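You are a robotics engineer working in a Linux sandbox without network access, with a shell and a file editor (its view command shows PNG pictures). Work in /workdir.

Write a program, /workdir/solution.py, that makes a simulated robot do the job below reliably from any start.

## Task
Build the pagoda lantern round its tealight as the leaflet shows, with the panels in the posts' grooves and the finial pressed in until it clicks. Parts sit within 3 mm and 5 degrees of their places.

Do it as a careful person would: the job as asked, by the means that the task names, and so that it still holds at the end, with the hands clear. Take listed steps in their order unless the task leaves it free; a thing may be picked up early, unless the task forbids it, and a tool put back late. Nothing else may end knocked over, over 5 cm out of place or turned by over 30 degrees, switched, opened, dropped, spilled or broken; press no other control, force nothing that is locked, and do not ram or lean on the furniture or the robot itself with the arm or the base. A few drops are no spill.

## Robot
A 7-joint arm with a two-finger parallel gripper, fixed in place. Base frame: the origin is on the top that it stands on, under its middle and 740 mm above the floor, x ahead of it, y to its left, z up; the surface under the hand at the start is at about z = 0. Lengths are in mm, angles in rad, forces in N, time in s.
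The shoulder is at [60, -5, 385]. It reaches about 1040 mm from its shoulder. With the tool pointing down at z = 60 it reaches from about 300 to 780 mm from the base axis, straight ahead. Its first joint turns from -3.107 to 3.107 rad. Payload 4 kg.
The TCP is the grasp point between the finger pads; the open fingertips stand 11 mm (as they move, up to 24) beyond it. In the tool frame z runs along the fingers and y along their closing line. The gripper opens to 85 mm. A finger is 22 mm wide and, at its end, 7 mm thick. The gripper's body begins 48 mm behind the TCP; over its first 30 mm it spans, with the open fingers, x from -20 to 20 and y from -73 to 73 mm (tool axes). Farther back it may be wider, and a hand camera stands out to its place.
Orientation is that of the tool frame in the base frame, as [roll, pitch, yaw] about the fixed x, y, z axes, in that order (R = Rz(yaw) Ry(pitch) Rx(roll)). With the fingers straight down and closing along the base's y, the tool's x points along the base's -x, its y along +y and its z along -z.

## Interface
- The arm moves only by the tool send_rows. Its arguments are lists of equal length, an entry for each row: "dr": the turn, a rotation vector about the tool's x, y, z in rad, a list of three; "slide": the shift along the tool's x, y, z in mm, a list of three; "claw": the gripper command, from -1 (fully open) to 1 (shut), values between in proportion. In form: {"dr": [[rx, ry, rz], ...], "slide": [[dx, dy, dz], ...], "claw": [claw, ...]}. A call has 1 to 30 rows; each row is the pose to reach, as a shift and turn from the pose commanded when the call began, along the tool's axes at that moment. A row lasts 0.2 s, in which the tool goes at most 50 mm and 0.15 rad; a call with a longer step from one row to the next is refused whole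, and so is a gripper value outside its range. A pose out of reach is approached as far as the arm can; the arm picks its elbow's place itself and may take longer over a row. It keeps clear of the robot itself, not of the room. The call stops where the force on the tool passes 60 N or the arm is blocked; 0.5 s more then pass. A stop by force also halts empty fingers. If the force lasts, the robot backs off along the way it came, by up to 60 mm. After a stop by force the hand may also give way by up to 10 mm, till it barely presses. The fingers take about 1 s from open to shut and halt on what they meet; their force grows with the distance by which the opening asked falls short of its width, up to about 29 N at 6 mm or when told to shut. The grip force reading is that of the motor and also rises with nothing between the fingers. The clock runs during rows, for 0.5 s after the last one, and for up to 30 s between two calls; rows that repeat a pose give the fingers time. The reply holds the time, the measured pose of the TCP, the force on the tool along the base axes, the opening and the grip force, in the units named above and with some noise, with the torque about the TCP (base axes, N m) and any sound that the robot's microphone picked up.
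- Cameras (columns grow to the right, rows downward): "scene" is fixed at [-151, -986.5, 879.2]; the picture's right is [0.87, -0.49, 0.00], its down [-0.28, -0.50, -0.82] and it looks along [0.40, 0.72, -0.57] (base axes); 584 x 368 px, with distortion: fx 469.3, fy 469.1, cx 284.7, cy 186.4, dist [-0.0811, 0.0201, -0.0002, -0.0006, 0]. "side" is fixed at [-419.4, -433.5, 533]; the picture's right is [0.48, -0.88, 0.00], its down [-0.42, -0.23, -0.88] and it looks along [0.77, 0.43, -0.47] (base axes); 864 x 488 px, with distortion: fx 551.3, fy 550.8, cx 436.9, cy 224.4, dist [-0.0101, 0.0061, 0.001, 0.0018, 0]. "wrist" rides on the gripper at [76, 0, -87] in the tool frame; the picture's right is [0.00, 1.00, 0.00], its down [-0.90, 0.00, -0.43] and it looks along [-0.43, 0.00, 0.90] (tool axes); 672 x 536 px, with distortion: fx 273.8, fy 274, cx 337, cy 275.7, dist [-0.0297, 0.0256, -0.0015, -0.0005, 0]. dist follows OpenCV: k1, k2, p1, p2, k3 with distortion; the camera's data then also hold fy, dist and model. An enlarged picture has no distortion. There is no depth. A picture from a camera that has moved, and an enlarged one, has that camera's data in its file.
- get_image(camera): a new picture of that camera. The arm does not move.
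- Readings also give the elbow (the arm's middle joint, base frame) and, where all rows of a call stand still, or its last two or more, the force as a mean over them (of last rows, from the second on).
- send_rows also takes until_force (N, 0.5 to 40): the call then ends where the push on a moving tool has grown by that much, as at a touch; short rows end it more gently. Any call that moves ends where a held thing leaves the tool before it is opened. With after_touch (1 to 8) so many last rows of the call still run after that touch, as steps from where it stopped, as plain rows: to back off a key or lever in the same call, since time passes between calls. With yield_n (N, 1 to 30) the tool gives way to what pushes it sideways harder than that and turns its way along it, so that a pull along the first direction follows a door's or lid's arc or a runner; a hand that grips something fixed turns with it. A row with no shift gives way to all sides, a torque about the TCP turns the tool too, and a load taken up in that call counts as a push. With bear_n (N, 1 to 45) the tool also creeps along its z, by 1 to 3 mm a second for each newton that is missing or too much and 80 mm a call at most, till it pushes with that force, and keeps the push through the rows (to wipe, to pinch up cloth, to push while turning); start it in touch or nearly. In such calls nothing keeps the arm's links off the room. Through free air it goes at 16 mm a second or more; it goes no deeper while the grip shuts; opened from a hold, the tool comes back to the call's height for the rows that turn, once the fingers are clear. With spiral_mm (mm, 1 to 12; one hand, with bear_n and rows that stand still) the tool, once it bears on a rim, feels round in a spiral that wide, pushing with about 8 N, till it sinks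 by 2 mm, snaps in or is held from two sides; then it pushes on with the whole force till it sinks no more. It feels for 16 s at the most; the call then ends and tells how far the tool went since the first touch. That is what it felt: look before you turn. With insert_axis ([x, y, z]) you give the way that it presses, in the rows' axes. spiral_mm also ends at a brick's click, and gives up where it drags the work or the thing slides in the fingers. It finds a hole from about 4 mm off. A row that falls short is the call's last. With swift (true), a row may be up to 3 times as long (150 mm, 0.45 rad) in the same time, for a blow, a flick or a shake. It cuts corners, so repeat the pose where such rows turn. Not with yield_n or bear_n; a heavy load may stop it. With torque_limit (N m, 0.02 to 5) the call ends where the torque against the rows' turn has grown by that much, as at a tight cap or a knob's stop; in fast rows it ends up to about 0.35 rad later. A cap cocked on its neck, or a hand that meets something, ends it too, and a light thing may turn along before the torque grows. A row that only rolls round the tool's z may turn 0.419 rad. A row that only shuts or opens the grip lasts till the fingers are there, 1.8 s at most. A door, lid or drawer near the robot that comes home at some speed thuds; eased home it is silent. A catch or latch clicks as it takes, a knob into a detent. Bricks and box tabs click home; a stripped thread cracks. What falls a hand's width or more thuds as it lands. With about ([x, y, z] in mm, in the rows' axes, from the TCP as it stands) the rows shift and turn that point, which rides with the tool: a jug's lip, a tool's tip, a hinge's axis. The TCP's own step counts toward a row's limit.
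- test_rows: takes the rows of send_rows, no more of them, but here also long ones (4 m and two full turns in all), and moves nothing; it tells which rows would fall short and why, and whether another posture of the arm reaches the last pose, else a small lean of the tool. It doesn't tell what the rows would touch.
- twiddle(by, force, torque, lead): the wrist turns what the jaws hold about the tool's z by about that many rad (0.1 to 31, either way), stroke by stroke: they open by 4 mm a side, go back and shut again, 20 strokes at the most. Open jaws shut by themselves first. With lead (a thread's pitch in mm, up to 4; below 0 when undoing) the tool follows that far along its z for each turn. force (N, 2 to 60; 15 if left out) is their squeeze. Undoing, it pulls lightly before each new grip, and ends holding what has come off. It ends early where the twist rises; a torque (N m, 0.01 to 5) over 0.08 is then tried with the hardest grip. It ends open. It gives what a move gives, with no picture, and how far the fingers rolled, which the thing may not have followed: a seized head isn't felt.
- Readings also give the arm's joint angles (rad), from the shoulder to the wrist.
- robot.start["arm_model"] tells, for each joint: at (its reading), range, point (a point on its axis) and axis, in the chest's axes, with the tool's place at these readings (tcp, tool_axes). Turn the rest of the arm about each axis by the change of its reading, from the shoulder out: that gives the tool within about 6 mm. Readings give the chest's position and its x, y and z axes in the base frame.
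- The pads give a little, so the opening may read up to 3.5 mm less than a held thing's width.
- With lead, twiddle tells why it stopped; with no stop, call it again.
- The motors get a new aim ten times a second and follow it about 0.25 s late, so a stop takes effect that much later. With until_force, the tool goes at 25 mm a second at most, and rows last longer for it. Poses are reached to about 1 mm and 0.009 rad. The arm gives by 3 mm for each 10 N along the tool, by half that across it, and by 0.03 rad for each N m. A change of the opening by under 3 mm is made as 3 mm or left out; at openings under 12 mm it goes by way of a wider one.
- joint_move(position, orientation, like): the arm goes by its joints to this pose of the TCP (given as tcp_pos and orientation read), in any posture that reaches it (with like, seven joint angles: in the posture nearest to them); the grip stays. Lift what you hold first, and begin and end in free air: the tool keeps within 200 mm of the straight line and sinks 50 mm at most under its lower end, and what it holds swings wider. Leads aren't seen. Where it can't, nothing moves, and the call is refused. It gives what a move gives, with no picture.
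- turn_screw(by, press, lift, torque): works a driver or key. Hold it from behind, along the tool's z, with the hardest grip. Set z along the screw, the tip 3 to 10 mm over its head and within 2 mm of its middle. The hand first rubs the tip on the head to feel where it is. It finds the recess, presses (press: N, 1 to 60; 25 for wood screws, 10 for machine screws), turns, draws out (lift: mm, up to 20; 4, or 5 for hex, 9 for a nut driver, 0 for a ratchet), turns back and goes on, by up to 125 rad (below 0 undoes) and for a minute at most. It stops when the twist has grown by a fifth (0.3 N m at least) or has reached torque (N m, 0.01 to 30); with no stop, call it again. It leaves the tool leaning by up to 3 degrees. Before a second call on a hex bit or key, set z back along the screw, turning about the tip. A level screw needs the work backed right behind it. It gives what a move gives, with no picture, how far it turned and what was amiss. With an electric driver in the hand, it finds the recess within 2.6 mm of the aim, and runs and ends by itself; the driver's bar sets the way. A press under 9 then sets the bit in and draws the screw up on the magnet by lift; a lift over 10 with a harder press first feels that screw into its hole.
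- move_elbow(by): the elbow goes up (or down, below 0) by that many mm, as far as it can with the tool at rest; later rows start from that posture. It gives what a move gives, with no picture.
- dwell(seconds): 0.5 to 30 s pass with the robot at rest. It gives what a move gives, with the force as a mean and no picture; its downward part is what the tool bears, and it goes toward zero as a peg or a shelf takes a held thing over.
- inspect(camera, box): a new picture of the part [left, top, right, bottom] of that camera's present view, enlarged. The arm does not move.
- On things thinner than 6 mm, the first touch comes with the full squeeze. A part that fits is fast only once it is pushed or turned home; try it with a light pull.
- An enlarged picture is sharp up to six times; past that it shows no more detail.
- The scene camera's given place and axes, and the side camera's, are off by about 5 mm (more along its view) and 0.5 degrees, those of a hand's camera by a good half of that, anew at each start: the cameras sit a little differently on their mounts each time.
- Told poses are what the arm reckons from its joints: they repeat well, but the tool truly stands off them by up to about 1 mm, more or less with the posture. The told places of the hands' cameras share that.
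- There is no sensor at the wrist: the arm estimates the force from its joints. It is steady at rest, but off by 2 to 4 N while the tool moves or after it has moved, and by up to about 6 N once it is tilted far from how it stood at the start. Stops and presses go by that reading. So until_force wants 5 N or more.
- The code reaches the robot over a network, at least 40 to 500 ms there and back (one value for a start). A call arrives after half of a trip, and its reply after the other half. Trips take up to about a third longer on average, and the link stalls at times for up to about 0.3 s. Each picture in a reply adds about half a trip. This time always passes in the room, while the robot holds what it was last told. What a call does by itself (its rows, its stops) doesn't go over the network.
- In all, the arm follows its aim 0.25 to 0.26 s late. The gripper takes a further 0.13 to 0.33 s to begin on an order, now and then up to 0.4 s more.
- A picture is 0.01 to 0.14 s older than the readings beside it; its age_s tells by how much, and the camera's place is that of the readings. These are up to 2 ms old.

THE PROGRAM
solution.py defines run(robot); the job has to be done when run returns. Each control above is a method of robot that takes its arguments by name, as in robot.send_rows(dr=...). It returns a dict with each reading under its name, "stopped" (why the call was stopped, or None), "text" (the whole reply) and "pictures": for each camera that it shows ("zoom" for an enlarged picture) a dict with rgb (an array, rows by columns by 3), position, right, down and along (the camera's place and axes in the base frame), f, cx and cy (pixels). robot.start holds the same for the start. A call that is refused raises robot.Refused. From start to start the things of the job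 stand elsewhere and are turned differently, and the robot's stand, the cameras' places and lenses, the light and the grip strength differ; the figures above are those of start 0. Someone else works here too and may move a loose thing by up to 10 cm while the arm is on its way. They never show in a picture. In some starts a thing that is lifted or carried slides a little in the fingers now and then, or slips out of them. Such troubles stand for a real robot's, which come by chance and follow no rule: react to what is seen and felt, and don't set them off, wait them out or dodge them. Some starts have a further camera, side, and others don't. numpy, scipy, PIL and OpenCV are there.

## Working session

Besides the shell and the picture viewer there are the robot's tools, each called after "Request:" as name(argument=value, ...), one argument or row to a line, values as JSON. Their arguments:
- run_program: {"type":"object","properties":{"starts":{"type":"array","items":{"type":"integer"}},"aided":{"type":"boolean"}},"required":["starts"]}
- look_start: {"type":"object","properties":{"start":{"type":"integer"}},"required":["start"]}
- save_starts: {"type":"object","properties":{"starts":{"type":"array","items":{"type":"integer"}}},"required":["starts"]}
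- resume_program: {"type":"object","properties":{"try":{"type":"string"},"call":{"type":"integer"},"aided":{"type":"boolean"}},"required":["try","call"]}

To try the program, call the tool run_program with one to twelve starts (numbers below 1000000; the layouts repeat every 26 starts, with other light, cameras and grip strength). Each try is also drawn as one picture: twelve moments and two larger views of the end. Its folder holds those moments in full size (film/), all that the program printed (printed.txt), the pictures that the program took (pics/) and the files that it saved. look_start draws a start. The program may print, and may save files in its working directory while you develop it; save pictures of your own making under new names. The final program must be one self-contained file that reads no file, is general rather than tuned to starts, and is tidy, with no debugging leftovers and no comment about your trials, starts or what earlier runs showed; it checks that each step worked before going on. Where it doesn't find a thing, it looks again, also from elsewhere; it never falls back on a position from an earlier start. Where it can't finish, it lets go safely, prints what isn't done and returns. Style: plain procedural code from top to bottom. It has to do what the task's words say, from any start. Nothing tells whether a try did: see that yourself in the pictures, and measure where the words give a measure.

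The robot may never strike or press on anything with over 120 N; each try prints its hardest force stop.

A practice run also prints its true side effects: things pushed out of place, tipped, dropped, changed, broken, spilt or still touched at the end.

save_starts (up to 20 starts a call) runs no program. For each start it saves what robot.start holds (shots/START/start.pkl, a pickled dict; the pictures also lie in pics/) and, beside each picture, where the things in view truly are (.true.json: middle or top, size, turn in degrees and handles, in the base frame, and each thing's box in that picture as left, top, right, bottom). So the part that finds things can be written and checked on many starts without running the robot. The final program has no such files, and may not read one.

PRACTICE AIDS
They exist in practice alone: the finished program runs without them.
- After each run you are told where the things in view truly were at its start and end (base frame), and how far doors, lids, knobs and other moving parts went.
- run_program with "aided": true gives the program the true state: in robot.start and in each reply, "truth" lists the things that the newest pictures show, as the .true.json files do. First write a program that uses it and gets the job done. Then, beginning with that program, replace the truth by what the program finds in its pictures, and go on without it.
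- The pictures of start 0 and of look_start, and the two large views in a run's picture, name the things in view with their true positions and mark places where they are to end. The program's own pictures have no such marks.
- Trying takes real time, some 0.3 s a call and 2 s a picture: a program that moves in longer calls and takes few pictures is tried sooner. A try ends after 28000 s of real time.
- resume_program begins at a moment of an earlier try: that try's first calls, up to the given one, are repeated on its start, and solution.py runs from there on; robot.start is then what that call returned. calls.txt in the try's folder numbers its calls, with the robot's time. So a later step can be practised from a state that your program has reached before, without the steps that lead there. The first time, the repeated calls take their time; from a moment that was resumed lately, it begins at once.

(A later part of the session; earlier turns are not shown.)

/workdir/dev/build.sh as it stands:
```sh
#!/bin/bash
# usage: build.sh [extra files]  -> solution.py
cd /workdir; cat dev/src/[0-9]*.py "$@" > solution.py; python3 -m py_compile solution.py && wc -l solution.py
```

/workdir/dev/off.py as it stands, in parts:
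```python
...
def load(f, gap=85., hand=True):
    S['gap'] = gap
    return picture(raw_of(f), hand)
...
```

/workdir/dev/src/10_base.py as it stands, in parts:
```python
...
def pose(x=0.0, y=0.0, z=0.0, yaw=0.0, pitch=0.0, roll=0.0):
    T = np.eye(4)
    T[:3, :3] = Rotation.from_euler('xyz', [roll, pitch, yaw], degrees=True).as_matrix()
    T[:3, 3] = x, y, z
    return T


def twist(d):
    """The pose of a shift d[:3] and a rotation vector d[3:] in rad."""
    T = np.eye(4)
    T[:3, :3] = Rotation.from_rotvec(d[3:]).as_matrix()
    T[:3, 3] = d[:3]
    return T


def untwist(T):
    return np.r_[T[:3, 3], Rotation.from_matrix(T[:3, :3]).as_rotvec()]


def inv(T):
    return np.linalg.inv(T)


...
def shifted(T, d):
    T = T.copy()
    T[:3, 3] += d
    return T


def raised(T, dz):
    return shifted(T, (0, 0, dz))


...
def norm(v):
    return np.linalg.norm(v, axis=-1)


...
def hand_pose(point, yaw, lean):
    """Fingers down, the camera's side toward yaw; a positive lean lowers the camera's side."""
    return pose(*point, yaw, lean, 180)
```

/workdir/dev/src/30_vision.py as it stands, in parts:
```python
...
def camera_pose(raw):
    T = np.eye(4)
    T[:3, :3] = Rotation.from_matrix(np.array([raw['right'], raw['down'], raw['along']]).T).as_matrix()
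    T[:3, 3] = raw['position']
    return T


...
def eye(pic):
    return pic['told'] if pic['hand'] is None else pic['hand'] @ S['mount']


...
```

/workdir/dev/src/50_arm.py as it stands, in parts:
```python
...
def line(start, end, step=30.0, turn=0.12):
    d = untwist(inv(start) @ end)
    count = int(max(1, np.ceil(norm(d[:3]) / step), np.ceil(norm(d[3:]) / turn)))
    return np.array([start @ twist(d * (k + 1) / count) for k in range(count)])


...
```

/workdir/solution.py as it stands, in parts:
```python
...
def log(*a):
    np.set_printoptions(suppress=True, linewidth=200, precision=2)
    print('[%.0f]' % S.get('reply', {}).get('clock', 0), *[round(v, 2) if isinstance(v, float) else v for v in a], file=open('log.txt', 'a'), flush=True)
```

```bash
cd /workdir; cat dev/src/70_handle.py dev/src/80_run.py dev/src/89_log.py dev/off.py dev/surv.py dev/t10.py
```

```text
# ---------------------------------------------------------------- taking parts
# Where a part is pinched: the height of a point on its axis, its width there, and how far below
# that point the fingertips go.

PINCH = {'tealight': (17, 38, 10.5), 'post': (116, 16, 24), 'panel': (98, 3, 24), 'large roof': (54, 54, 12.5),
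         'upper storey': (50, 42, 22), 'small roof': (45, 24, 12), 'finial': (22, 22, 11)}
LEANS = (0, 8, -8, 16, -16, 24, -24, 32, -32, 40, -40, -46, -52, -58)
SPARE = 16.0


def variants(name):
    """The turns that leave a part looking the same."""
    turns = MODELS[name]['turns'] or 16
    return [pose(yaw=360.0 * k / turns) for k in range(turns)]


def backed(hands, distance):
    return hands @ pose(z=-distance)


def grasps(thing):
    """The poses of the hand at which it could pinch the thing, and their leans."""
    height, width, depth = PINCH[thing['name']]
    point = apply(thing['pose'], height * Z)
    hands, leans = [], []
    for variant in variants(thing['name']):
        axis = (thing['pose'] @ variant)[:3, 1]
        for lean in LEANS * bool(abs(axis[2]) < 0.15):
            slope = np.sin(np.radians(lean))
            across = np.clip(14 * slope, -9, 9)
            tip = np.r_[point[:2], max(point[2] - depth, 1.2) + (11 - abs(across)) * abs(slope)]
            hands.append(hand_pose(tip, heading(axis) + 90, lean) @ pose(-across, 0, -fingertip(width)))
            leans.append(lean)
    return np.array(hands).reshape(-1, 4, 4), np.array(leans)


def trouble(hands, gap, rise, skip):
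    """How awkward it is to work at each of these poses and to leave it; infinite where it can't be done."""
    cost = np.full(len(hands), np.inf)
    stages = [hands, backed(hands, 25), backed(hands, 50), pose(z=rise) @ hands]
    reach = np.min([slack(stage) for stage in stages], axis=0)
    good, balls = reach > 0, hand_balls(gap)
    if good.any():
        fingers = np.min([clearance(stage[good], balls[:FINGER_BALLS], skip) for stage in stages], axis=0)
        body = np.min([clearance(stage[good], balls[FINGER_BALLS:], skip) for stage in stages], axis=0)
        spin = np.degrees(np.abs(posture(hands[good])[0][:, 6]))
        cost[good] = np.where((fingers > 0.3) & (body > 2), 0.4 * np.maximum(30 - reach[good], 0) + 0.02 * spin
                              + np.maximum(16 - body, 0) + np.maximum(6 - fingers, 0), np.inf)
    return cost


def plan(thing, goals, rise):
    """The best way to bring a thing to one of the goals: the cost, the pose of the hand that takes
    it, and the goal's number. None if there is no way."""
    name, width = thing['name'], PINCH[thing['name']][1]
    picks, leans = grasps(thing)
    if not len(picks):
        return None
    cost = trouble(picks, width + SPARE, 30, (thing,)) + 0.3 * np.abs(leans)
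    picks, cost = picks[cost < np.inf], cost[cost < np.inf]
    if not len(picks):
        return None
    places = (np.array(goals)[None] @ (inv(thing['pose']) @ picks)[:, None]).reshape(-1, 4, 4)
    slant = np.degrees(np.arccos(np.clip(-places[:, 2, 2], -1, 1)))
    cost = np.repeat(cost, len(goals)) + trouble(places, width + 10, rise, (thing,)) + 0.3 * slant
    best = int(cost.argmin())
    log('plan', name, 'cost', cost[best], 'pick', polar(picks[best // len(goals)]), 'place', polar(places[best]))
    return (cost[best], picks[best // len(goals)], best % len(goals)) if cost[best] < np.inf else None


def squared(name, grip):
    """The pose in the hand that a part takes when the pads shut on it."""
    point = apply(grip, PINCH[name][0] * Z)
    axes = [(grip @ variant)[:3, 1] for variant in variants(name)]
    axis = max(axes, key=lambda a: a[1])
    frame = pose(*point)
    return pose(point[0], 0, point[2]) @ twist(np.r_[0, 0, 0, np.cross(axis, Y)]) @ inv(frame) @ grip


def holding():
    return S['held'] is not None and S['gap'] > max(PINCH[S['held']['name']][1] - 5, 1.2)


def take(thing, pick):
    """Pinch a thing and lift it. Gives 'held', 'gone' if it is not where it was, or 'failed'."""
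    name = thing['name']
    width, offset = PINCH[name][1], inv(thing['pose']) @ pick
    top = outline(name, thing['pose'])[:, 2].max()
    lowest = apply(pick, [(x, 0, fingertip(width + SPARE)) for x in (-11, 11)])[:, 2].min()
    back = (top + 10 - lowest) / -pick[2, 2]
    set_gap(width + SPARE)
    if not travel(backed(pick, back)):
        return 'failed'
    T, share = measure(thing, snap(outline(name, thing['pose'], 8)), 2, 3)
    log('take', name, desc(T), 'moved', untwist(inv(thing['pose']) @ T)[:3], share)
    if share < 0.5:
        return 'gone'
    thing['pose'] = T
    pick = T @ offset
    go(backed(pick, back))
    stopped = go(backed(pick, 5), 5, until_force=8) or go(pick, 1.7, until_force=8)
    log('at pick', untwist(inv(pick) @ S['hand'])[:3], stopped)
    if not stopped:
        if norm(untwist(inv(pick) @ S['hand'])[:3]) > 0.4:
            go(pick)
        set_gap(0)
        log('gap', S['gap'], S['reply']['grasp_force'], S['reply']['wrist_force'], untwist(inv(pick) @ S['hand'])[:3])
        if abs(S['gap'] - width + 0.5) < 2:
            S['held'], S['grip'] = thing, squared(name, inv(S['hand']) @ T)
            go(raised(S['hand'], 30 if in_rack(thing) else 16), 4)
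            return 'held'
    set_gap(width + SPARE)
    go(backed(S['hand'], back), 10)
    return 'failed'


# ---------------------------------------------------------------- putting parts in place

def see_held(pic):
    """Measure how the held part sits in the fingers. Gives the share of its edges that were found."""
    thing = S['held']
    name = thing['name']
    frame = S['hand'] @ pose(*apply(S['grip'], PINCH[name][0] * Z))
    T, share, _ = fit([pic], name, S['hand'] @ S['grip'], frame, (1.2, 0.4, 1.2, 0.4, 1.2, 0.5), in_the_way(thing))
    d = untwist(inv(frame) @ T @ inv(S['grip']) @ inv(S['hand']) @ frame)
    log('held', name, d[:3], np.degrees(d[3:]), share)
    if share > 0.5:
        S['grip'], thing['pose'] = inv(S['hand']) @ T, T
    return share


def see_base(pic, base):
    """Measure the part of the lantern that takes the next one; the rest of the lantern goes with it."""
    T, share = measure(base, pic, 1.5, 1.0)
    log('base', base['name'], desc(T), untwist(inv(base['pose']) @ T)[:3], share)
    if share > 0.4:
        change = T @ inv(base['pose'])
        for thing in S['things']:
            if thing.get('built'):
                thing['pose'] = change @ thing['pose']
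    return share


def see_posts(pic):
    for post in built('post'):
        T, share, _ = fit([pic], 'post', post['pose'], post['pose'] @ pose(z=16), (0.3, 0.3, 0.15, 0.5, 0.5, 1.5), in_the_way(post))
        log('post top', apply(inv(built('plinth')[0]['pose']) @ T, POST_LENGTH * Z), 'foot', desc(inv(built('plinth')[0]['pose']) @ T), share)
        if share > 0.5:
            post['pose'] = T


def entry_pose(name, seat):
    """Where a part must be as it enters. The posts' heads lead the panels and the large roof."""
    if name not in ('panel', 'large roof'):
        return seat
    heads = np.array([apply(inv(seat) @ post['pose'], POST_LENGTH * Z)[:2] for post in built('post')])
    if name == 'panel':
        heads = heads[np.abs(heads[:, 1]) < 20]
    due = np.sign(heads) * SOCKET_AT * (1, name != 'panel')
    yaw = (due[:, 0] * heads[:, 1] - due[:, 1] * heads[:, 0]).sum() / (due ** 2).sum()
    return seat @ pose(*heads.mean(axis=0), 0, np.degrees(yaw))


def miss(name, T):
    """How far the corners of the held part's foot are off that pose, sideways."""
    half = FOOT[name]
    points = np.array([(a * half[0], b * half[1], 0) for a in (1, -1) for b in (1, -1)])
    return float(np.abs(apply(inv(T) @ S['hand'] @ S['grip'], points) - points)[:, :2].max())


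FOOT = {'tealight': (0, 0), 'post': (8, 8), 'panel': (39, 0), 'large roof': (52, 52), 'upper storey': (21, 21),
        'small roof': (21, 21), 'finial': (0, 0)}


def lower(name, entry, seat, depth):
    """Line the held part up over its place and lower it till it touches. Gives the height of its
    foot over the seat."""
    out = inv(S['grip'])
    for height in (9, 6, 4, 2.5, 2, 2, 2, 2, 2, 2):
        go(raised(entry, depth + height) @ out, 12)
        e = untwist(inv(raised(entry, depth + height)) @ S['hand'] @ S['grip'])
        log('  line up', height, e[:3], np.degrees(e[3:]), miss(name, entry))
        if height < 3 and miss(name, entry) < 0.2:
            break
    start = S['hand'] @ S['grip']
    heights = np.r_[np.arange(depth + 1.5, depth - 3, -0.75), np.arange(depth - 3, 3, -4.8), np.arange(min(3, depth - 3), -4, -1)]
    way = untwist(inv(entry) @ seat)
    stopped = follow([raised(entry @ twist(way * np.clip(1 - h / depth, 0, 1)), h) @ out for h in heights], until_force=6)
    e = untwist(inv(seat) @ S['hand'] @ S['grip'])
    log('  lowered', e[:3], np.degrees(e[3:]), stopped, S['reply']['wrist_force'])
    return e[2]


def let_go():
    thing = S['held']
    thing['pose'], S['held'] = S['hand'] @ S['grip'], None
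    set_gap(PINCH[thing['name']][1] + 10)
    go(backed(S['hand'], 36), 6)


def put(thing, base, local, depth, back, up):
    """Put the held part on its base at that pose in the base's frame; it goes in by depth."""
    name = thing['name']
    for attempt in range(4):
        hand = raised(base['pose'] @ local, depth + up) @ inv(S['grip'])
        hand = shifted(hand, -back * np.cross(hand[:3, 1], -Z) * (1, 1, 0))
        if not travel(hand):
            return False
        thing['pose'] = S['hand'] @ S['grip']
        pic = snap(np.vstack([outline(name, thing['pose'], 3), outline(base['name'], base['pose'], 3)]))
        see_held(pic)
        see_base(pic, base)
        if name in ('panel', 'large roof'):
            see_posts(pic)
        seat = base['pose'] @ local
        entry = entry_pose(name, seat)
        go(raised(entry, depth + 14) @ inv(S['grip']), 15)
        height = lower(name, entry, seat, depth)
        if height < depth - 2.5:
            let_go()
            thing['built'] = True
            pic = snap(outline(name, thing['pose'], 8))
            T, share, _ = fit([pic], name, thing['pose'], thing['pose'], (1, 1, 1.5, 0.4, 0.4, 1), in_the_way(thing))
            log('placed', name, desc(inv(seat) @ T), share)
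            thing['pose'] = T
            return True
        snap(outline(name, S['hand'] @ S['grip'], 8))
        go(raised(S['hand'], 10), 3)
    return False


# ---------------------------------------------------------------- the job
# A step: the part, what it goes on, its pose there, how deep it goes in, and from how far back
# and how high over its way in the hand's camera sees both.

STEPS = ([('tealight', 'plinth', pose(z=RECESS_FLOOR), PLINTH_TOP - RECESS_FLOOR, 0, 22)]
         + [('post', 'plinth', pose(yaw=90 * k) @ pose(SOCKET_AT, SOCKET_AT, SOCKET_FLOOR), PLINTH_TOP - SOCKET_FLOOR, 0, 16) for k in range(4)]
         + [('panel', 'plinth', pose(yaw=90 * k) @ pose(0, SOCKET_AT, PLINTH_TOP), SOCKET_FLOOR + POST_LENGTH - PLINTH_TOP, 15, 35) for k in range(4)]
         + [('large roof', 'plinth', pose(z=SOCKET_FLOOR + POST_LENGTH - 8), 8, 70, 25),
            ('upper storey', 'large roof', pose(z=42), 12, 10, 22),
            ('small roof', 'upper storey', pose(z=42), 8, 55, 20),
            ('finial', 'small roof', pose(z=33), 12, 0, 16)])


def begin(robot):
    S.clear()
    S.update(robot=robot, claw=-1.0, held=None, things=[], racks=[], wide=[], filled=np.ones(MAP_CELLS, bool),
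             table=np.zeros(MAP_CELLS[:2], bool))
    note(robot.start)
    shots = robot.start['pictures']
    S['mount'] = S['told mount'] = inv(S['hand']) @ camera_pose(shots['wrist'])
    S['lens'] = picture(shots['wrist'], True)
    S['fixed'] = [picture(shots[name], False) for name in shots if name != 'wrist']
    for pic in S['fixed']:
        pic['wood'] = wood_colour(pic)
    map_walls(S['fixed'])
    carve(S['fixed'])
    draw_in()
    S['wood'] = wood_colour(snap())


def find_kit():
    pics = survey()
    find('plinth', 1, pics)
    for _ in range(4):
        plinth = loose('plinth')
        if plinth and calibrate(plinth[0]):
            plinth[0]['built'] = True
            break
        find_again('plinth', plinth[0]['pose'][:3, 3] if plinth else None)
    for name, count in KIT.items():
        if name != 'plinth':
            find(name, count, pics)
    carve(S['fixed'] + S['wide'])


def build(name, base_name, local, depth, back, up):
    base = built(base_name)[0]
    for attempt in range(6):
        if not loose(name) and not find_again(name, None):
            return False
        options = [local @ variant for variant in variants(name)]
        plans = [(plan(thing, [base['pose'] @ option for option in options], depth + up), thing) for thing in loose(name)]
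        plans = [(way, thing) for way, thing in plans if way]
        if not plans:
            return False
        (_, pick, number), thing = min(plans, key=lambda p: p[0][0])
        outcome = take(thing, pick)
        if outcome == 'gone':
            find_again(name, middle(thing))
        elif outcome == 'held':
            return put(thing, base, options[number], depth, back, up)
    return False


def run(robot):
    robot = Counted(robot)  # dev
    begin(robot)
    find_kit()
    for step in STEPS:
        checkpoint(len([t for t in S['things'] if t.get('built')]))  # dev
        if not build(*step):
            print('Not done:', step[0])
            return


def desc(T):
    return np.r_[T[:3, 3], Rotation.from_matrix(T[:3, :3]).as_euler('xyz', degrees=True)].round(2)


def log(*a):
    import time
    np.set_printoptions(suppress=True, linewidth=200, precision=2)
    print('[%d %.0f %.0f]' % (getattr(S.get('robot'), 'calls', 0), S.get('reply', {}).get('clock', 0), time.process_time()),
          *[round(float(v), 2) if isinstance(v, (float, np.floating)) else v for v in a], file=open('log.txt', 'a'), flush=True)


class Counted:
    def __init__(self, robot, calls=0):
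        self.robot, self.calls, self.start, self.Refused = robot, calls, robot.start, robot.Refused

    def __getattr__(self, name):
        def call(**k):
            r = getattr(self.robot, name)(**k)
            self.calls += 1
            if r.get('truth'):
                S['truth'] = r['truth']
            extra = {key: v for key, v in r.items() if key not in self.start and key not in ('truth', "joints allow a turn about the tool's z of")}
            if r.get('stopped') or extra:
                log('REPLY', name, r.get('stopped'), extra)
            return r
        return call


def checkpoint(tag):
    import pickle
    slim = lambda p: {k: (v.astype(np.uint8) if k == 'rgb' else v) for k, v in p.items() if k in ('rgb', 'f', 'centre', 'told', 'hand', 'gap', 'wood')}
    state = {k: v for k, v in S.items() if k not in ('robot', 'distance', 'wide', 'fixed', 'lens', 'filled', 'reply')}
    state.update(filled=np.packbits(S['filled']), lens=slim(S['lens']), calls=S['robot'].calls, reply={k: v for k, v in S['reply'].items() if k != 'pictures'})
    import gzip
    pickle.dump(state, gzip.open('state_%s_%d.pkl.gz' % (tag, S['robot'].calls), 'wb', 1))


def restore(path):
    import pickle, gzip
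    S.clear()
    S.update(pickle.load(gzip.open(path, 'rb')))
    S['filled'] = np.unpackbits(S['filled'])[:np.prod(MAP_CELLS)].reshape(MAP_CELLS).astype(bool)
    S['lens']['rgb'] = S['lens']['rgb'].astype(np.float32)
    S['wide'], S['fixed'] = [], []
    carve([])
# offline helpers
import json, pickle, glob, os, sys, time
for f in sorted(glob.glob('/workdir/dev/src/[0-8]*.py')): exec(compile(open(f).read(), f, 'exec'))
np.set_printoptions(suppress=True, linewidth=170, precision=2)
def raw_of(f):
    c = json.load(open(f + '.json')); c['rgb'] = cv2.imread(f + '.png')[:, :, ::-1]; return c
def setup(start):
    s = pickle.load(open(f'/workdir/shots/{start}/start.pkl', 'rb'))
    T = pose(*s['tcp_pos'], *np.degrees(s['orientation'])[::-1])
    S['told mount'] = inv(T) @ camera_pose(s['pictures']['wrist']); S['mount'] = S['told mount'].copy(); S['gap'] = 85.; S['wood'] = (0.39, 0.48)
    return s
def load(f, gap=85., hand=True):
    S['gap'] = gap
    return picture(raw_of(f), hand)
def draw(pic, items, others=(), k=1):
    im = cv2.resize(pic['rgb'].astype(np.uint8), None, fx=k, fy=k, interpolation=cv2.INTER_CUBIC)
    for name, T in items:
        p, uv, n, col = contour(pic, MODELS[name], T, others)
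        if not len(p): continue
        off, st = edge_offsets(pic, uv, n, 2)
        for u, o, s in zip(uv, off, st):
            cv2.circle(im, tuple(((u + 0.5) * k * 8 - 4).astype(int)), 9, (0, 255, 0) if abs(o) < 1 and s > 5 else (255, 0, 0), -1, cv2.LINE_AA, 3)
    return im
def sheet(ims, cols, out='/workdir/out/a.png', w=None):
    if w: ims = [cv2.resize(i, (w, int(i.shape[0] * w / i.shape[1])), interpolation=cv2.INTER_AREA) for i in ims]
    h, w = max(i.shape[0] for i in ims), max(i.shape[1] for i in ims)
    W = np.zeros((h * ((len(ims) + cols - 1) // cols), w * cols, 3), np.uint8)
    for i, im in enumerate(ims): W[i // cols * h:i // cols * h + im.shape[0], i % cols * w:i % cols * w + im.shape[1]] = im
    cv2.imwrite(out, W[:, :, ::-1])
def log(*a): print(*a)
def desc(T):
    return np.r_[T[:3, 3], Rotation.from_matrix(T[:3, :3]).as_euler('xyz', degrees=True)].round(2)
exec(open('/workdir/dev/off.py').read())
import re
def truth_of(layout):
    seen={}
    for d in glob.glob('/workdir/shots/*'):
        if int(d.split('/')[-1])%26==layout:
            for f in glob.glob(d+'/pics/*.true.json'):
                for t in json.load(open(f))['things']: seen[(t['name'],tuple(t['centre']))]=t
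    return list(seen.values())
def load_survey(run, n=7, calibrated=True):
    st=int(run.split('start')[-1]); S.clear()
    S.update(claw=-1.0, held=None, things=[], racks=[], filled=np.ones(MAP_CELLS, bool), table=np.zeros(MAP_CELLS[:2], bool))
    setup(st)
    txt=open(run+'/printed.txt').read()
    m=re.search(r'mount \[(.*?)\] \[(.*?)\]',txt)
    if m and calibrated: S['mount']=S['told mount']@twist(np.r_[np.array(m[1].split(),float),np.radians(np.array(m[2].split(),float))])
    fixed=[load(run+'/pics/000_'+c,hand=False) for c in ('scene',)]
    for p in fixed: p['wood']=wood_colour(p)
    pics=[load(f[:-4]) for f in sorted(glob.glob(run+'/pics/*_wrist.png'))[1:n+1]]
    S['wood']=tuple(np.median([wood_colour(p) for p in pics],axis=0))
    map_walls(fixed+pics)
    return fixed,pics,truth_of(st%26)
RUNS=['runs/008_start0']+sorted(glob.glob('runs/009_*'))
exec(open('dev/surv.py').read())
fixed,pics,truth=load_survey('runs/009_start22')
S['things']=[dict(name=[n for n in MODELS if n in t['name']][0],pose=pose(*t['centre'][:2],t['foot_top_z'][0],t['yaw'])) for t in truth if t['name'] not in('leaflet','brass finial')]
t0=time.time(); carve(fixed+pics); print(time.time()-t0)
th=loose('tealight')[0]; pl=loose('plinth')[0]
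c,pick,k=plan(th,[pl['pose']@pose(z=19)@v for v in variants('tealight')],27)
end=backed(pick,38); start=from_polar(np.array([[-60,330,250,0,-25,0.]]))[0]
print(clearance(np.array([start,end]),hand_balls(54)), slack(np.array([start,end])))
a,b=polar(start),polar(end)
h=path_through([a,a,lifted(a,165,0,0),lifted(b,165,0,0),b,b]); print(slack(h)); print(clearance(h,hand_balls(54))); print(np.abs(np.diff(posture(h)[0],axis=0)).max())
print(route(start,end,hand_balls(54)) is not None)
H=S['filled'].shape[2]-np.argmax(S['filled'][:,:,::-1],axis=2); H[~S['filled'].any(axis=2)]=0
im=cv2.applyColorMap((H*8).astype(np.uint8),cv2.COLORMAP_JET); im[S['walls']<0]//=3
cv2.imwrite('out/a.png',cv2.resize(im[::-1,::-1],None,fx=5,fy=5,interpolation=0))
```

```bash
cd /workdir; dev/build.sh; cat runs/011_start22/log.txt | cut -c1-220 | head -80; ls runs/011_start22 runs/011_start22/pics | head -60
```

```text
1412 solution.py
[18] survey [-75.   359.76 379.6    0.14 -21.89   0.13]
[24] survey [ -0.   320.1  380.1   -0.24 -22.17   0.17]
[32] survey [ 75.09 319.87 381.4    0.   -22.    -0.08]
[35] survey [ 61.93 540.6  381.2   -0.38 -22.12   0.1 ]
[41] survey [ 20.04 540.42 378.7    0.19 -22.     0.26]
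[45] survey [-20.05 539.7  378.6    0.41 -21.77  -0.14]
[52] survey [-62.01 540.18 382.    -0.14 -22.23   0.15]
[52] guess plinth 0.51
[60] examine plinth [377.5  60.    0.    0.    0.   52.5] -> [376.3   58.27   2.87   0.02  -0.02  50.56] 1.0
[60] guess plinth 0.27
[60] guess plinth 0.19
[60] guess plinth 0.13
[60] guess plinth 0.13
[63] calibration view [377.23  57.77   2.79   0.15  -0.33  50.48] 1.0
[69] calibration view [370.37  54.28   3.08  -0.02   0.28  50.57] 1.0
[74] calibration view [373.9   58.7    0.58   0.17   0.06  50.29] 0.93
[77] calibration view [376.02  58.76   0.28   0.1   -0.    50.3 ] 0.99
[83] calibration view [379.01  52.04   1.94  -0.15  -0.33  50.42] 1.0
[86] calibration view [377.51  50.91   3.25  -0.31  -0.24  50.56] 1.0
[86] mount [1.3  2.7  2.97] [ 0.04  0.33 -0.01] plinth [374.67  53.95   0.3   -0.06  -0.03  50.56] misfit 1.47
[86] guess large roof 0.6
[93] examine large roof [ 292.5 -202.5    0.     0.     0.    45. ] -> [ 288.75 -207.02    0.53   -0.05    0.02   45.19] 1.0
[93] guess small roof 0.73
[101] examine small roof [  55.  -442.5    0.     0.     0.    52.5] -> [  56.69 -439.89    1.71   -0.04   -0.04   51.17] 1.0
[101] guess small roof 0.17
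[101] guess small roof 0.12
[101] guess panel 0.68
[116] examine panel [602.5 227.5   8.    0.    0.   45. ] -> [601.34 226.71   7.51  -0.01  -0.1   44.91] 1.0
[116] guess panel 0.66
[116] examine panel [547.5 285.    8.    0.    0.   45. ] -> [544.18 283.91   6.56   0.13  -0.12  44.83] 0.97
[116] guess panel 0.6
[121] examine panel [522.5 147.5   8.    0.    0.   45. ] -> [521.81 147.5    7.31   0.2   -0.07  44.91] 1.0
[121] guess panel 0.56
[121] examine panel [467.5 205.    8.    0.    0.   45. ] -> [465.04 204.7    6.64   0.14  -0.15  44.83] 0.99
[121] guess panel 0.36
[121] guess panel 0.35
[121] guess panel 0.35
[121] guess panel 0.34
[121] guess post 0.6
[121] examine post [667.5 180.    8.    0.    0.    0. ] -> [669.95 180.79   8.07  -0.17  -0.37  42.86] 0.85
[121] guess post 0.57
[121] examine post [552.5  65.    8.    0.    0.    0. ] -> [553.96  66.26   8.44   0.19  -0.2   43.45] 0.8
[121] guess post 0.53
[121] examine post [630. 145.   8.   0.   0.   0.] -> [630.38 142.25   8.08   0.19  -0.    47.2 ] 0.84
[121] guess post 0.51
[121] examine post [592.5 107.5   8.    0.    0.    0. ] -> [592.07 104.49   7.95   0.36  -0.18  47.07] 0.83
[121] guess post 0.49
[121] guess post 0.29
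[121] guess post 0.18
[121] guess post 0.18
[121] guess upper storey 0.64
[137] examine upper storey [ 360.  -402.5    0.     0.     0.    30. ] -> [ 362.39 -403.66    1.45    0.03   -0.11   27.87] 0.81
[137] guess upper storey 0.38
[137] guess upper storey 0.37
[137] guess upper storey 0.28
[137] guess upper storey 0.28
[137] guess tealight 0.51
[146] examine tealight [315. -60.   0.   0.   0.   0.] -> [314.15 -59.83   0.35  -0.     0.    -0.  ] 1.0
[146] guess tealight 0.48
[146] guess tealight 0.46
[146] guess tealight 0.37
[146] guess tealight 0.33
[146] guess finial 0.59
[158] examine finial [ 158.98 -285.27   16.7  -180.     75.   -172.5 ] -> [ 158.5  -289.01   16.81  180.     75.   -160.71] 0.6
[158] guess finial 0.28
[158] guess finial 0.21
[158] guess finial 0.15
[158] guess finial 0.13
[158] plan tealight cost 18.77 pick [-13.39 265.1   32.1    3.8   23.7   -9.11] place [ 10.46 319.53  51.05 -23.94   1.99  85.09]
[163] plan tealight cost 18.77 pick [-13.39 265.1   32.1    3.8   23.7   -9.11] place [ 10.46 319.53  51.05 -23.94   1.99  85.09]
[166] plan tealight cost 18.77 pick [-13.39 265.1   32.1    3.8   23.7   -9.11] place [ 10.46 319.53  51.05 -23.94   1.99  85.09]
[168] plan tealight cost 18.77 pick [-13.39 265.1   32.1    3.8   23.7   -9.11] place [ 10.46 319.53  51.05 -23.94   1.99  85.09]
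[170] plan tealight cost 18.77 pick [-13.39 265.1   32.1    3.8   23.7   -9.11] place [ 10.46 319.53  51.05 -23.94   1.99  85.09]
[172] plan tealight cost 18.77 pick [-13.39 265.1   32.1    3.8   23.7   -9.11] place [ 10.46 319.53  51.05 -23.94   1.99  85.09]
runs/011_start22:
calls.txt
film
film.png
log.txt
pics
printed.txt
solution.py

runs/011_start22/pics:
000_scene.json
000_scene.png
000_side.json
000_side.png
000_wrist.json
000_wrist.png
004_wrist.json
004_wrist.png
009_wrist.json
009_wrist.png
013_wrist.json
013_wrist.png
017_wrist.json
017_wrist.png
019_wrist.json
019_wrist.png
023_wrist.json
023_wrist.png
026_wrist.json
026_wrist.png
030_wrist.json
030_wrist.png
033_wrist.json
033_wrist.png
034_zoom.json
034_zoom.png
036_zoom.json
036_zoom.png
039_zoom.json
039_zoom.png
042_zoom.json
042_zoom.png
044_zoom.json
044_zoom.png
047_zoom.json
047_zoom.png
049_zoom.json
049_zoom.png
052_wrist.json
052_wrist.png
053_zoom.json
053_zoom.png
056_wrist.json
056_wrist.png
057_zoom.json
057_zoom.png
061_wrist.json
061_wrist.png
062_zoom.json
062_zoom.png
```

Request:
run_program(
  starts=[22],
  aided=true,
)

```text
start 22: the program ran to its end; ended at 272 s after 138 calls; force stops 0; side effects: pagoda light is still touched; picture: runs/012_start22/film.png
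truly, at the start (base frame, mm): lantern plinth middle [375.0, 54.0, 12.0], turned -129.0 degrees; battery tealight middle [314.0, -60.0, 17.0], turned 178.0 degrees; grooved post middle [669.0, 181.0, 66.0], turned -135.0 degrees; fretwork panel middle [545.0, 284.0, 57.0], turned -135.0 degrees; grooved post middle [631.0, 143.0, 66.0], turned -135.0 degrees; fretwork panel middle [466.0, 204.0, 57.0], turned -135.0 degrees; grooved post middle [593.0, 105.0, 66.0], turned -135.0 degrees; fretwork panel middle [602.0, 227.0, 57.0], turned -135.0 degrees; grooved post middle [554.0, 66.0, 66.0], turned -135.0 degrees; fretwork panel middle [523.0, 148.0, 57.0], turned -135.0 degrees; large roof middle [289.0, -207.0, 27.0], turned 45.0 degrees; upper storey middle [363.0, -404.0, 25.0], turned 28.0 degrees; small roof middle [57.0, -440.0, 23.0], turned 51.0 degrees; brass finial middle [180.0, -281.0, 10.0], turned -26.0 degrees; leaflet middle [689.0, -49.0, 133.0], turned -123.0 degrees
truly, at the end (base frame, mm): lantern plinth middle [375.0, 54.0, 12.0], turned -129.0 degrees; battery tealight middle [375.0, 57.0, 50.0], turned -64.0 degrees; grooved post middle [669.0, 181.0, 66.0], turned -135.0 degrees; fretwork panel middle [545.0, 284.0, 57.0], turned -135.0 degrees; grooved post middle [631.0, 143.0, 66.0], turned -135.0 degrees; fretwork panel middle [466.0, 204.0, 57.0], turned -135.0 degrees; grooved post middle [593.0, 105.0, 66.0], turned -135.0 degrees; fretwork panel middle [602.0, 227.0, 57.0], turned -135.0 degrees; grooved post middle [554.0, 66.0, 66.0], turned -135.0 degrees; fretwork panel middle [523.0, 148.0, 57.0], turned -135.0 degrees; large roof middle [289.0, -207.0, 27.0], turned 45.0 degrees; upper storey middle [363.0, -404.0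, 25.0], turned 28.0 degrees; small roof middle [57.0, -440.0, 23.0], turned 51.0 degrees; brass finial middle [180.0, -281.0, 10.0], turned -26.0 degrees; leaflet middle [689.0, -49.0, 133.0], turned -123.0 degrees
Not done: tealight
```

```bash
cd /workdir; grep -v guess runs/012_start22/log.txt | cut -c1-220 | tail -32; ls runs/012_start22; tail -22 runs/012_start22/calls.txt | cut -c1-200
```

```text
[108 236 28] REPLY inspect None {'1.40 times; it has an f, cx and cy of its own': ''}
[108 236 28] held tealight [ 0.48 -0.46  0.63] [ 0.01  0.16 -0.01] 0.99
[108 236 28] base plinth [374.21  54.23   0.79   0.07  -0.1   50.56] [-0.05  0.25 -0.14] 0.98
[110 239 28]   line up 9 [-0.42 -0.43 -0.35] [0.02 0.06 0.18] 0.45
[111 240 28]   line up 6 [ 0.31 -0.14  0.35] [0.02 0.06 0.18] 0.33
[112 241 28]   line up 4 [-0.38  0.49 -0.25] [ 0.12  0.02 -0.38] 0.48
[113 242 28]   line up 2.5 [ 0.48 -0.46  0.55] [0.02 0.06 0.18] 0.49
[114 243 28]   line up 2 [-0.23 -0.08 -0.35] [0.02 0.06 0.18] 0.22
[115 244 28]   line up 2 [ 0.01 -0.23 -0.5 ] [-0.16 -0.36 -0.33] 0.23
[116 245 28]   line up 2 [ 0.39 -0.41  0.25] [0.02 0.06 0.18] 0.42
[117 246 28]   line up 2 [-0.57  0.33 -0.05] [0.02 0.06 0.18] 0.56
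[118 247 28]   line up 2 [ 0.28 -0.41  0.15] [ 0.02  0.06 -0.28] 0.41
[119 248 28]   line up 2 [ 0.19  1.12 -0.05] [ 0.02  0.06 -0.28] 1.11
[120 248 28] REPLY send_rows stopped in row 9: the force on the tool changed by as much as was asked; the commanded pose now lies on the row's line, as far along as the tool got {'stopped in row 9': "the force on the too
[120 251 28]   lowered [-0.32 -0.48  2.65] [0.02 0.06 0.18] stopped in row 9: the force on the tool changed by as much as was asked; the commanded pose now lies on the row's line, as far along as the tool got [-1.7, 0.8,
[121 251 28] REPLY inspect None {'3.82 times; it has an f, cx and cy of its own': ''}
[124 254 28] REPLY inspect None {'1.41 times; it has an f, cx and cy of its own': ''}
[124 254 28] held tealight [-0.33  0.01  0.02] [-0.07  0.    0.05] 1.0
[124 254 29] base plinth [374.23  53.91   0.71   0.06  -0.13  50.56] [-0.24 -0.22 -0.08] 0.98
[126 257 29]   line up 9 [0.25 0.14 0.24] [0.07 0.06 0.12] 0.28
[127 258 29]   line up 6 [ 0.29 -0.21 -0.17] [0.07 0.06 0.  ] 0.32
[128 259 29]   line up 4 [-0.57 -0.19  0.43] [-0.28  0.21 -0.35] 0.56
[129 260 29]   line up 2.5 [-0.19  0.81 -0.16] [0.22 0.   0.16] 0.8
[130 262 29]   line up 2 [-0.67 -0.29  0.14] [0.22 0.   0.16] 0.65
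[131 262 29]   line up 2 [ 0.55 -0.87 -0.03] [-0.48 -0.27 -0.35] 0.88
[132 264 29]   line up 2 [-0.18  0.85 -0.06] [ 0.26 -0.02  0.14] 0.83
[133 265 29]   line up 2 [ 0.46 -0.8  -0.27] [-0.28  0.2   0.16] 0.82
[134 266 29]   line up 2 [-0.07  1.04  0.04] [ 0.21  0.   -0.35] 1.03
[135 267 29]   line up 2 [ 0.05 -0.94 -0.07] [-0.28  0.2   0.28] 0.95
[136 267 29] REPLY send_rows stopped in row 10: the force on the tool changed by as much as was asked; the commanded pose now lies on the row's line, as far along as the tool got {'stopped in row 10': "the force on the t
[136 270 29]   lowered [-0.84  0.01  2.74] [0.22 0.   0.28] stopped in row 10: the force on the tool changed by as much as was asked; the commanded pose now lies on the row's line, as far along as the tool got [0.0, 1.0,
[137 270 29] REPLY inspect None {'3.82 times; it has an f, cx and cy of its own': ''}
calls.txt
film
film.png
log.txt
pics
printed.txt
solution.py
state_1_71.pkl.gz
117 246.3 s send_rows
118 247.3 s send_rows
119 248.4 s send_rows
120 251.2 s send_rows
121 251.6 s inspect
122 253.3 s send_rows
123 254.4 s send_rows
124 254.7 s inspect
125 256.2 s send_rows
126 257.3 s send_rows
127 258.3 s send_rows
128 259.4 s send_rows
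129 260.4 s send_rows
130 261.5 s send_rows
131 262.5 s send_rows
132 263.6 s send_rows
133 264.7 s send_rows
134 265.8 s send_rows
135 266.8 s send_rows
136 269.7 s send_rows
137 270.0 s inspect
138 271.8 s send_rows
```

View /workdir/runs/012_start22/film.png

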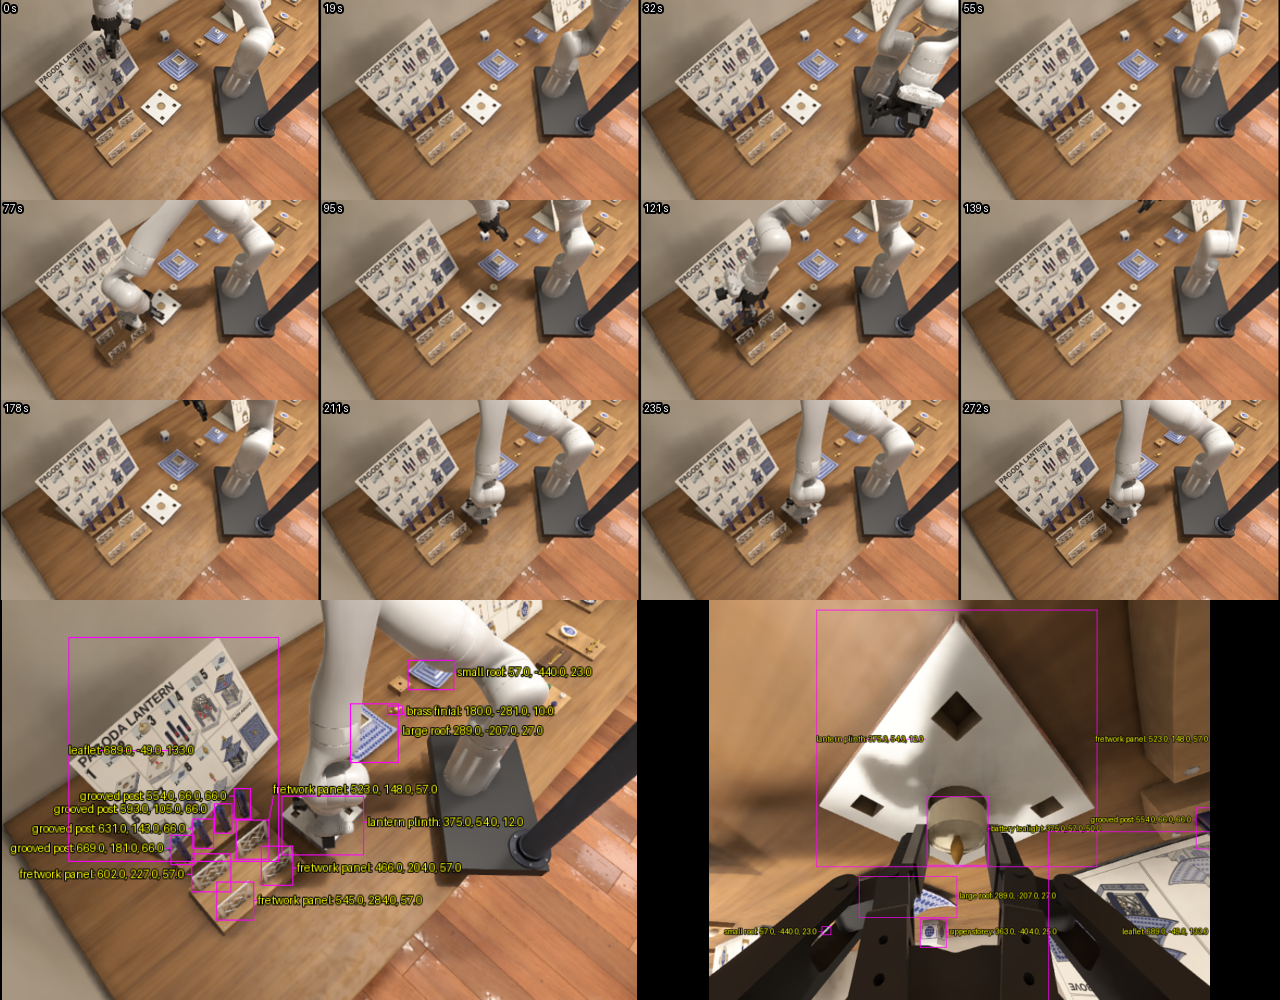

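```bash
cd /workdir; ls runs/012_start22/pics | tail -8; cat runs/012_start22/pics/$(ls runs/012_start22/pics | grep json | tail -1); echo; python3 - <<'E'
import pickle,gzip
s=pickle.load(gzip.open('runs/012_start22/state_1_71.pkl.gz'))
r=s['reply']
for k,v in r.items(): print(k,':',str(v)[:600])
s=pickle.load(open('shots/22/start.pkl','rb'))
print(s['arm_model']); print({k:v for k,v in s['pictures']['wrist'].items() if k!='rgb'})
E
grep -v guess runs/012_start22/log.txt | cut -c1-200 | sed -n '28,60p'
```

```text
134_zoom.json
134_zoom.png
148_zoom.json
148_zoom.png
151_zoom.json
151_zoom.png
165_zoom.json
165_zoom.png
{"position": [364.1, 163.3, 107.3], "right": [0.995, 0.1004, -0.0053], "down": [0.0704, -0.6578, 0.7499], "along": [0.0718, -0.7465, -0.6615], "f": 1044.6, "cx": 368.3, "cy": 151.7, "age_s": 0.02}
stopped : None
text : clock: 178.6
tcp_pos: [208.3, -279.6, 292.6]
orientation: [-3.14, -0.44, -2.91]
wrist_force: [-0.9, 1.1, 0.7]
ft_torque: [-0.28, -0.07, -0.04]
finger_gap: 85.1
grasp_force: 0.0
joint angles: [-0.459, 0.34, 0.358, 1.976, 0.295, 1.091, -2.267]
elbow: [184.9, -68.0, 781.0]
joints allow a turn about the tool's z of: [2.618, -6.283]
chest position: [0.3, -0.0, 384.7]
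chest axes: [[1.0, 0.0, 0.0], [0.0, 1.0, 0.0], [0.0, 0.0, 1.0]]
clock : 178.6
tcp_pos : [208.3, -279.6, 292.6]
orientation : [-3.14, -0.44, -2.91]
wrist_force : [-0.9, 1.1, 0.7]
ft_torque : [-0.28, -0.07, -0.04]
finger_gap : 85.1
grasp_force : 0.0
joint angles : [-0.459, 0.34, 0.358, 1.976, 0.295, 1.091, -2.267]
elbow : [184.9, -68.0, 781.0]
joints allow a turn about the tool's z of : [2.618, -6.283]
chest position : [0.3, -0.0, 384.7]
chest axes : [[1.0, 0.0, 0.0], [0.0, 1.0, 0.0], [0.0, 0.0, 1.0]]
truth : [{'name': 'lantern plinth', 'centre': [375.0, 54.0, 12.0], 'size': [136.0, 136.0, 24.0], 'yaw': -129.0, 'tilt': 0, 'foot_top_z': [0.0, 24.0]}, {'name': 'battery tealight', 'centre': [314.0, -60.0, 17.0], 'size': [38.0, 38.0, 33.0], 'yaw': 178.0, 'tilt': 0, 'foot_top_z': [0.0, 33.0]}, {'name': 'grooved post', 'centre': [669.0, 181.0, 66.0], 'size': [16.0, 16.0, 116.0], 'yaw': -135.0, 'tilt': 0, 'foot_top_z': [8.0, 124.0]}, {'name': 'fretwork panel', 'centre': [545.0, 284.0, 57.0], 'size': [79.0, 3.0, 98.0], 'yaw': -135.0, 'tilt': 0, 'foot_top_z': [8.0, 106.0]}, {'name': 'grooved post', 'centre'
{'at': [-0.62046, 0.74875, -1.19241, 1.40394, 0.69167, 1.44339, 2.58361], 'range': [[-3.05433, 3.05433], [-2.19911, 2.19911], [-3.05433, 3.05433], [0.03491, 2.53073], [-3.05433, 3.05433], [-2.04204, 2.04204], [-3.05433, 3.05433]], 'point': [[60.0, 0.0, -128.3], [56.9, -4.4, 0.0], [169.7, -92.8, 154.1], [284.1, -171.7, 312.3], [457.4, -57.9, 290.0], [546.5, -2.1, 276.6], [546.5, -1.9, 109.1]], 'axis': [[0.0, 0.0, 1.0], [0.5814, 0.8136, 0.0], [-0.5539, 0.3958, -0.7325], [-0.339, 0.6963, 0.6326], [-0.8419, -0.5247, 0.1264], [-0.5289, 0.8487, 0.0], [-0.0006, -0.0004, 1.0]], 'slides': [False, False, False, False, False, False, False], 'tcp': [546.6, -1.9, -32.9], 'tool_axes': [[-1.0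, 0.0007, -0.0006], [0.0007, 1.0, 0.0004], [0.0006, 0.0004, -1.0]]}
{'position': array([469.8,  -2. , 438.8]), 'right': array([1.1e-03, 1.0e+00, 1.0e-04]), 'down': array([ 0.902 , -0.0011,  0.4317]), 'along': array([ 4.317e-01, -4.000e-04, -9.020e-01]), 'f': 273.8, 'cx': 337.0, 'cy': 275.7, 'fy': 274.0, 'dist': array([-0.0297,  0.0256, -0.0015, -0.0005,  0.    ]), 'model': 'radial', 'age_s': 0.041}
[35 86 5] calibration view [378.87  51.93   1.88  -0.15  -0.29  50.42] 1.0
[37 89 5] REPLY inspect None {'2.84 times; it has an f, cx and cy of its own': ''}
[37 89 6] calibration view [377.45  50.93   3.43  -0.31  -0.25  50.54] 1.0
[37 89 6] mount [1.23 2.7  3.08] [ 0.04  0.33 -0.02] plinth [374.53  53.99   0.23  -0.05  -0.03  50.57] misfit 1.69
[39 96 7] REPLY get_image None {'taken': ''}
[40 96 7] REPLY inspect None {'2.95 times; it has an f, cx and cy of its own': ''}
[40 96 7] examine large roof [ 292.5 -202.5    0.     0.     0.    45. ] -> [ 288.53 -207.05    0.42   -0.03   -0.     45.2 ] 1.0
[42 103 9] REPLY get_image None {'taken': ''}
[43 103 9] REPLY inspect None {'4.18 times; it has an f, cx and cy of its own': ''}
[43 103 9] examine small roof [  55.  -442.5    0.     0.     0.    52.5] -> [  56.77 -439.79    1.48   -0.06   -0.05   51.16] 1.0
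[46 119 12] REPLY get_image None {'taken': ''}
[47 119 12] REPLY inspect None {'4.32 times; it has an f, cx and cy of its own': ''}
[47 119 13] examine panel [600. 225.   8.   0.   0.  45.] -> [601.19 226.71   7.31  -0.01   0.06  44.91] 1.0
[48 119 13] REPLY inspect None {'4.30 times; it has an f, cx and cy of its own': ''}
[48 119 13] examine panel [547.5 285.    8.    0.    0.   45. ] -> [544.25 284.27   6.47   0.16  -0.14  44.85] 0.99
[50 123 13] REPLY get_image None {'taken': ''}
[51 123 13] REPLY inspect None {'4.35 times; it has an f, cx and cy of its own': ''}
[51 123 14] examine panel [522.5 147.5   8.    0.    0.   45. ] -> [522.03 147.53   7.19  -0.01  -0.07  44.91] 1.0
[52 123 14] REPLY inspect None {'4.33 times; it has an f, cx and cy of its own': ''}
[52 123 14] examine panel [465. 205.   8.   0.   0.  45.] -> [464.99 204.98   6.48   0.15  -0.13  44.85] 0.99
[53 123 15] REPLY inspect None {'4.76 times; it has an f, cx and cy of its own': ''}
[53 123 15] examine post [667.5 180.    8.    0.    0.    0. ] -> [670.13 181.17   7.89  -0.21  -0.48  42.93] 0.85
[54 123 15] REPLY inspect None {'4.97 times; it has an f, cx and cy of its own': ''}
[54 123 16] examine post [552.5  65.    8.    0.    0.    0. ] -> [554.08  66.33   8.33   0.02  -0.15  43.62] 0.79
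[55 123 16] REPLY inspect None {'4.98 times; it has an f, cx and cy of its own': ''}
[55 123 17] examine post [630. 145.   8.   0.   0.   0.] -> [630.46 142.59   7.93   0.12  -0.07  47.2 ] 0.85
[56 123 17] REPLY inspect None {'4.98 times; it has an f, cx and cy of its own': ''}
[56 123 17] examine post [592.5 107.5   8.    0.    0.    0. ] -> [592.01 104.91   7.98   0.37  -0.18  47.44] 0.82
[58 139 19] REPLY get_image None {'taken': ''}
[59 139 20] REPLY inspect None {'4.97 times; it has an f, cx and cy of its own': ''}
[59 139 20] examine upper storey [ 360.  -402.5    0.     0.     0.    30. ] -> [ 362.35 -403.44    1.11    0.04   -0.13   27.87] 0.81
[62 154 21] REPLY get_image None {'taken': ''}
[63 154 21] REPLY inspect None {'4.96 times; it has an f, cx and cy of its own': ''}
```

```bash
cd /workdir
cat > /tmp/x.py <<'E'


def fk(model, q):
    T = np.eye(4)
    for a, at, p, ax in zip(q, model['at'], model['point'], model['axis']):
        ax = np.array(ax) / norm(np.array(ax))
        T = T @ pose(*p) @ twist(np.r_[0, 0, 0, ax * (a - at)]) @ pose(*-np.array(p))
    tool = np.eye(4)
    tool[:3, :3] = Rotation.from_matrix(np.array(model['tool_axes']).T).as_matrix()
    tool[:3, 3] = model['tcp']
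    return T @ tool


def run(robot):
    import pickle
    model = robot.start['arm_model']
    data = []
    cmd = raised(fk(model, model['at']), 384.8)
    cmd[:3, 3] = robot.start['tcp_pos']
    mount = inv(cmd) @ camera_pose(robot.start['pictures']['wrist'])
    def move(hands, tag, pic=False, **o):
        nonlocal cmd
        rows = np.array([untwist(inv(cmd) @ T) for T in hands])
        r = robot.send_rows(dr=rows[:, 3:].tolist(), slide=rows[:, :3].tolist(), claw=[-1.0] * len(rows), **o)
        cmd = hands[-1]
        F = fk(model, r['joint angles']); F[:3, 3] += r['chest position']
        H = F.copy(); H[:3, 3] = r['tcp_pos']
        s = ''
        if pic:
            C = camera_pose(robot.get_image(camera='wrist')['pictures']['wrist']) @ inv(mount)
            e = untwist(inv(C) @ F); s = 'fk-cam %s %s' % (e[:3].round(2), np.degrees(e[3:]).round(3))
        d = untwist(inv(cmd) @ H)
        log(tag, 'err', H[:3, 3] - cmd[:3, 3], np.degrees(d[3:]), 'fk', F[:3, 3] - H[:3, 3], r['wrist_force'], s, r['stopped'] or '')
        data.append((tag, cmd, H, r['joint angles'], r['wrist_force']))
    move(line(cmd, hand_pose((400, 0, 400), 0, 0)), 'in', True)
    for name, P in (('A', hand_pose((375, 54, 120), 50, 0)), ('B', hand_pose((330, -100, 170), -40, 24))):
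        move(line(cmd, raised(P, 60)), name, True)
        move(line(cmd, P, 10), name + ' down', True)
        move([cmd] * 5, 'stay')
        for axis in (X, Y):
            for s in (1, -1):
                for k in range(6):
                    move([shifted(cmd, axis * 0.3 * s)], 'step %s' % (axis * s))
        for k in range(8):
            move(line(cmd, raised(cmd, -3), 1), 'down 3')
        for s in (1, -1, 1, -1):
            move([shifted(cmd, X * 3 * s)], 'x3 %d' % s)
        c0 = cmd
        for k in range(3):
            move([shifted(c0, d) for d in ((1.5, 0, 0), (0, 1.5, 0), (-1.1, 0, 0), (0, -1.1, 0), (0.7, 0, 0), (0, .7, 0), (-.4, 0, 0), (0, -.4, 0), (0, 0, 0))], 'dither')
            move(line(cmd, raised(shifted(c0, (8 * (-1) ** k, 5, 0)), 10), 4), 'away')
            move(line(cmd, c0, 4), 'back')
        move(line(cmd, raised(cmd, 150)), 'up')
    pickle.dump(data, open('data.pkl', 'wb'))
E
dev/build.sh /tmp/x.py
```

```text
1466 solution.py
```

Request:
run_program(
  starts=[22],
  aided=true,
)

```text
start 22: the program ran to its end; ended at 145 s after 104 calls; force stops 0; side effects: none; picture: runs/013_start22/film.png
truly, at the start (base frame, mm): lantern plinth middle [375.0, 54.0, 12.0], turned -129.0 degrees; battery tealight middle [314.0, -60.0, 17.0], turned 178.0 degrees; grooved post middle [669.0, 181.0, 66.0], turned -135.0 degrees; fretwork panel middle [545.0, 284.0, 57.0], turned -135.0 degrees; grooved post middle [631.0, 143.0, 66.0], turned -135.0 degrees; fretwork panel middle [466.0, 204.0, 57.0], turned -135.0 degrees; grooved post middle [593.0, 105.0, 66.0], turned -135.0 degrees; fretwork panel middle [602.0, 227.0, 57.0], turned -135.0 degrees; grooved post middle [554.0, 66.0, 66.0], turned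 -135.0 degrees; fretwork panel middle [523.0, 148.0, 57.0], turned -135.0 degrees; large roof middle [289.0, -207.0, 27.0], turned 45.0 degrees; upper storey middle [363.0, -404.0, 25.0], turned 28.0 degrees; small roof middle [57.0, -440.0, 23.0], turned 51.0 degrees; brass finial middle [180.0, -281.0, 10.0], turned -26.0 degrees; leaflet middle [689.0, -49.0, 133.0], turned -123.0 degrees
truly, at the end (base frame, mm): lantern plinth middle [375.0, 54.0, 12.0], turned -129.0 degrees; battery tealight middle [314.0, -60.0, 17.0], turned 178.0 degrees; grooved post middle [669.0, 181.0, 66.0], turned -135.0 degrees; fretwork panel middle [545.0, 284.0, 57.0], turned -135.0 degrees; grooved post middle [631.0, 143.0, 66.0], turned -135.0 degrees; fretwork panel middle [466.0, 204.0, 57.0], turned -135.0 degrees; grooved post middle [593.0, 105.0, 66.0], turned -135.0 degrees; fretwork panel middle [602.0, 227.0, 57.0], turned -135.0 degrees; grooved post middle [554.0, 66.0, 66.0], turned -135.0 degrees; fretwork panel middle [523.0, 148.0, 57.0], turned -135.0 degrees; large roof middle [289.0, -207.0, 27.0], turned 45.0 degrees; upper storey middle [363.0, -404.0, 25.0], turned 28.0 degrees; small roof middle [57.0, -440.0, 23.0], turned 51.0 degrees; brass finial middle [180.0, -281.0, 10.0], turned -26.0 degrees; leaflet middle [689.0, -49.0, 133.0], turned -123.0 degrees
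```

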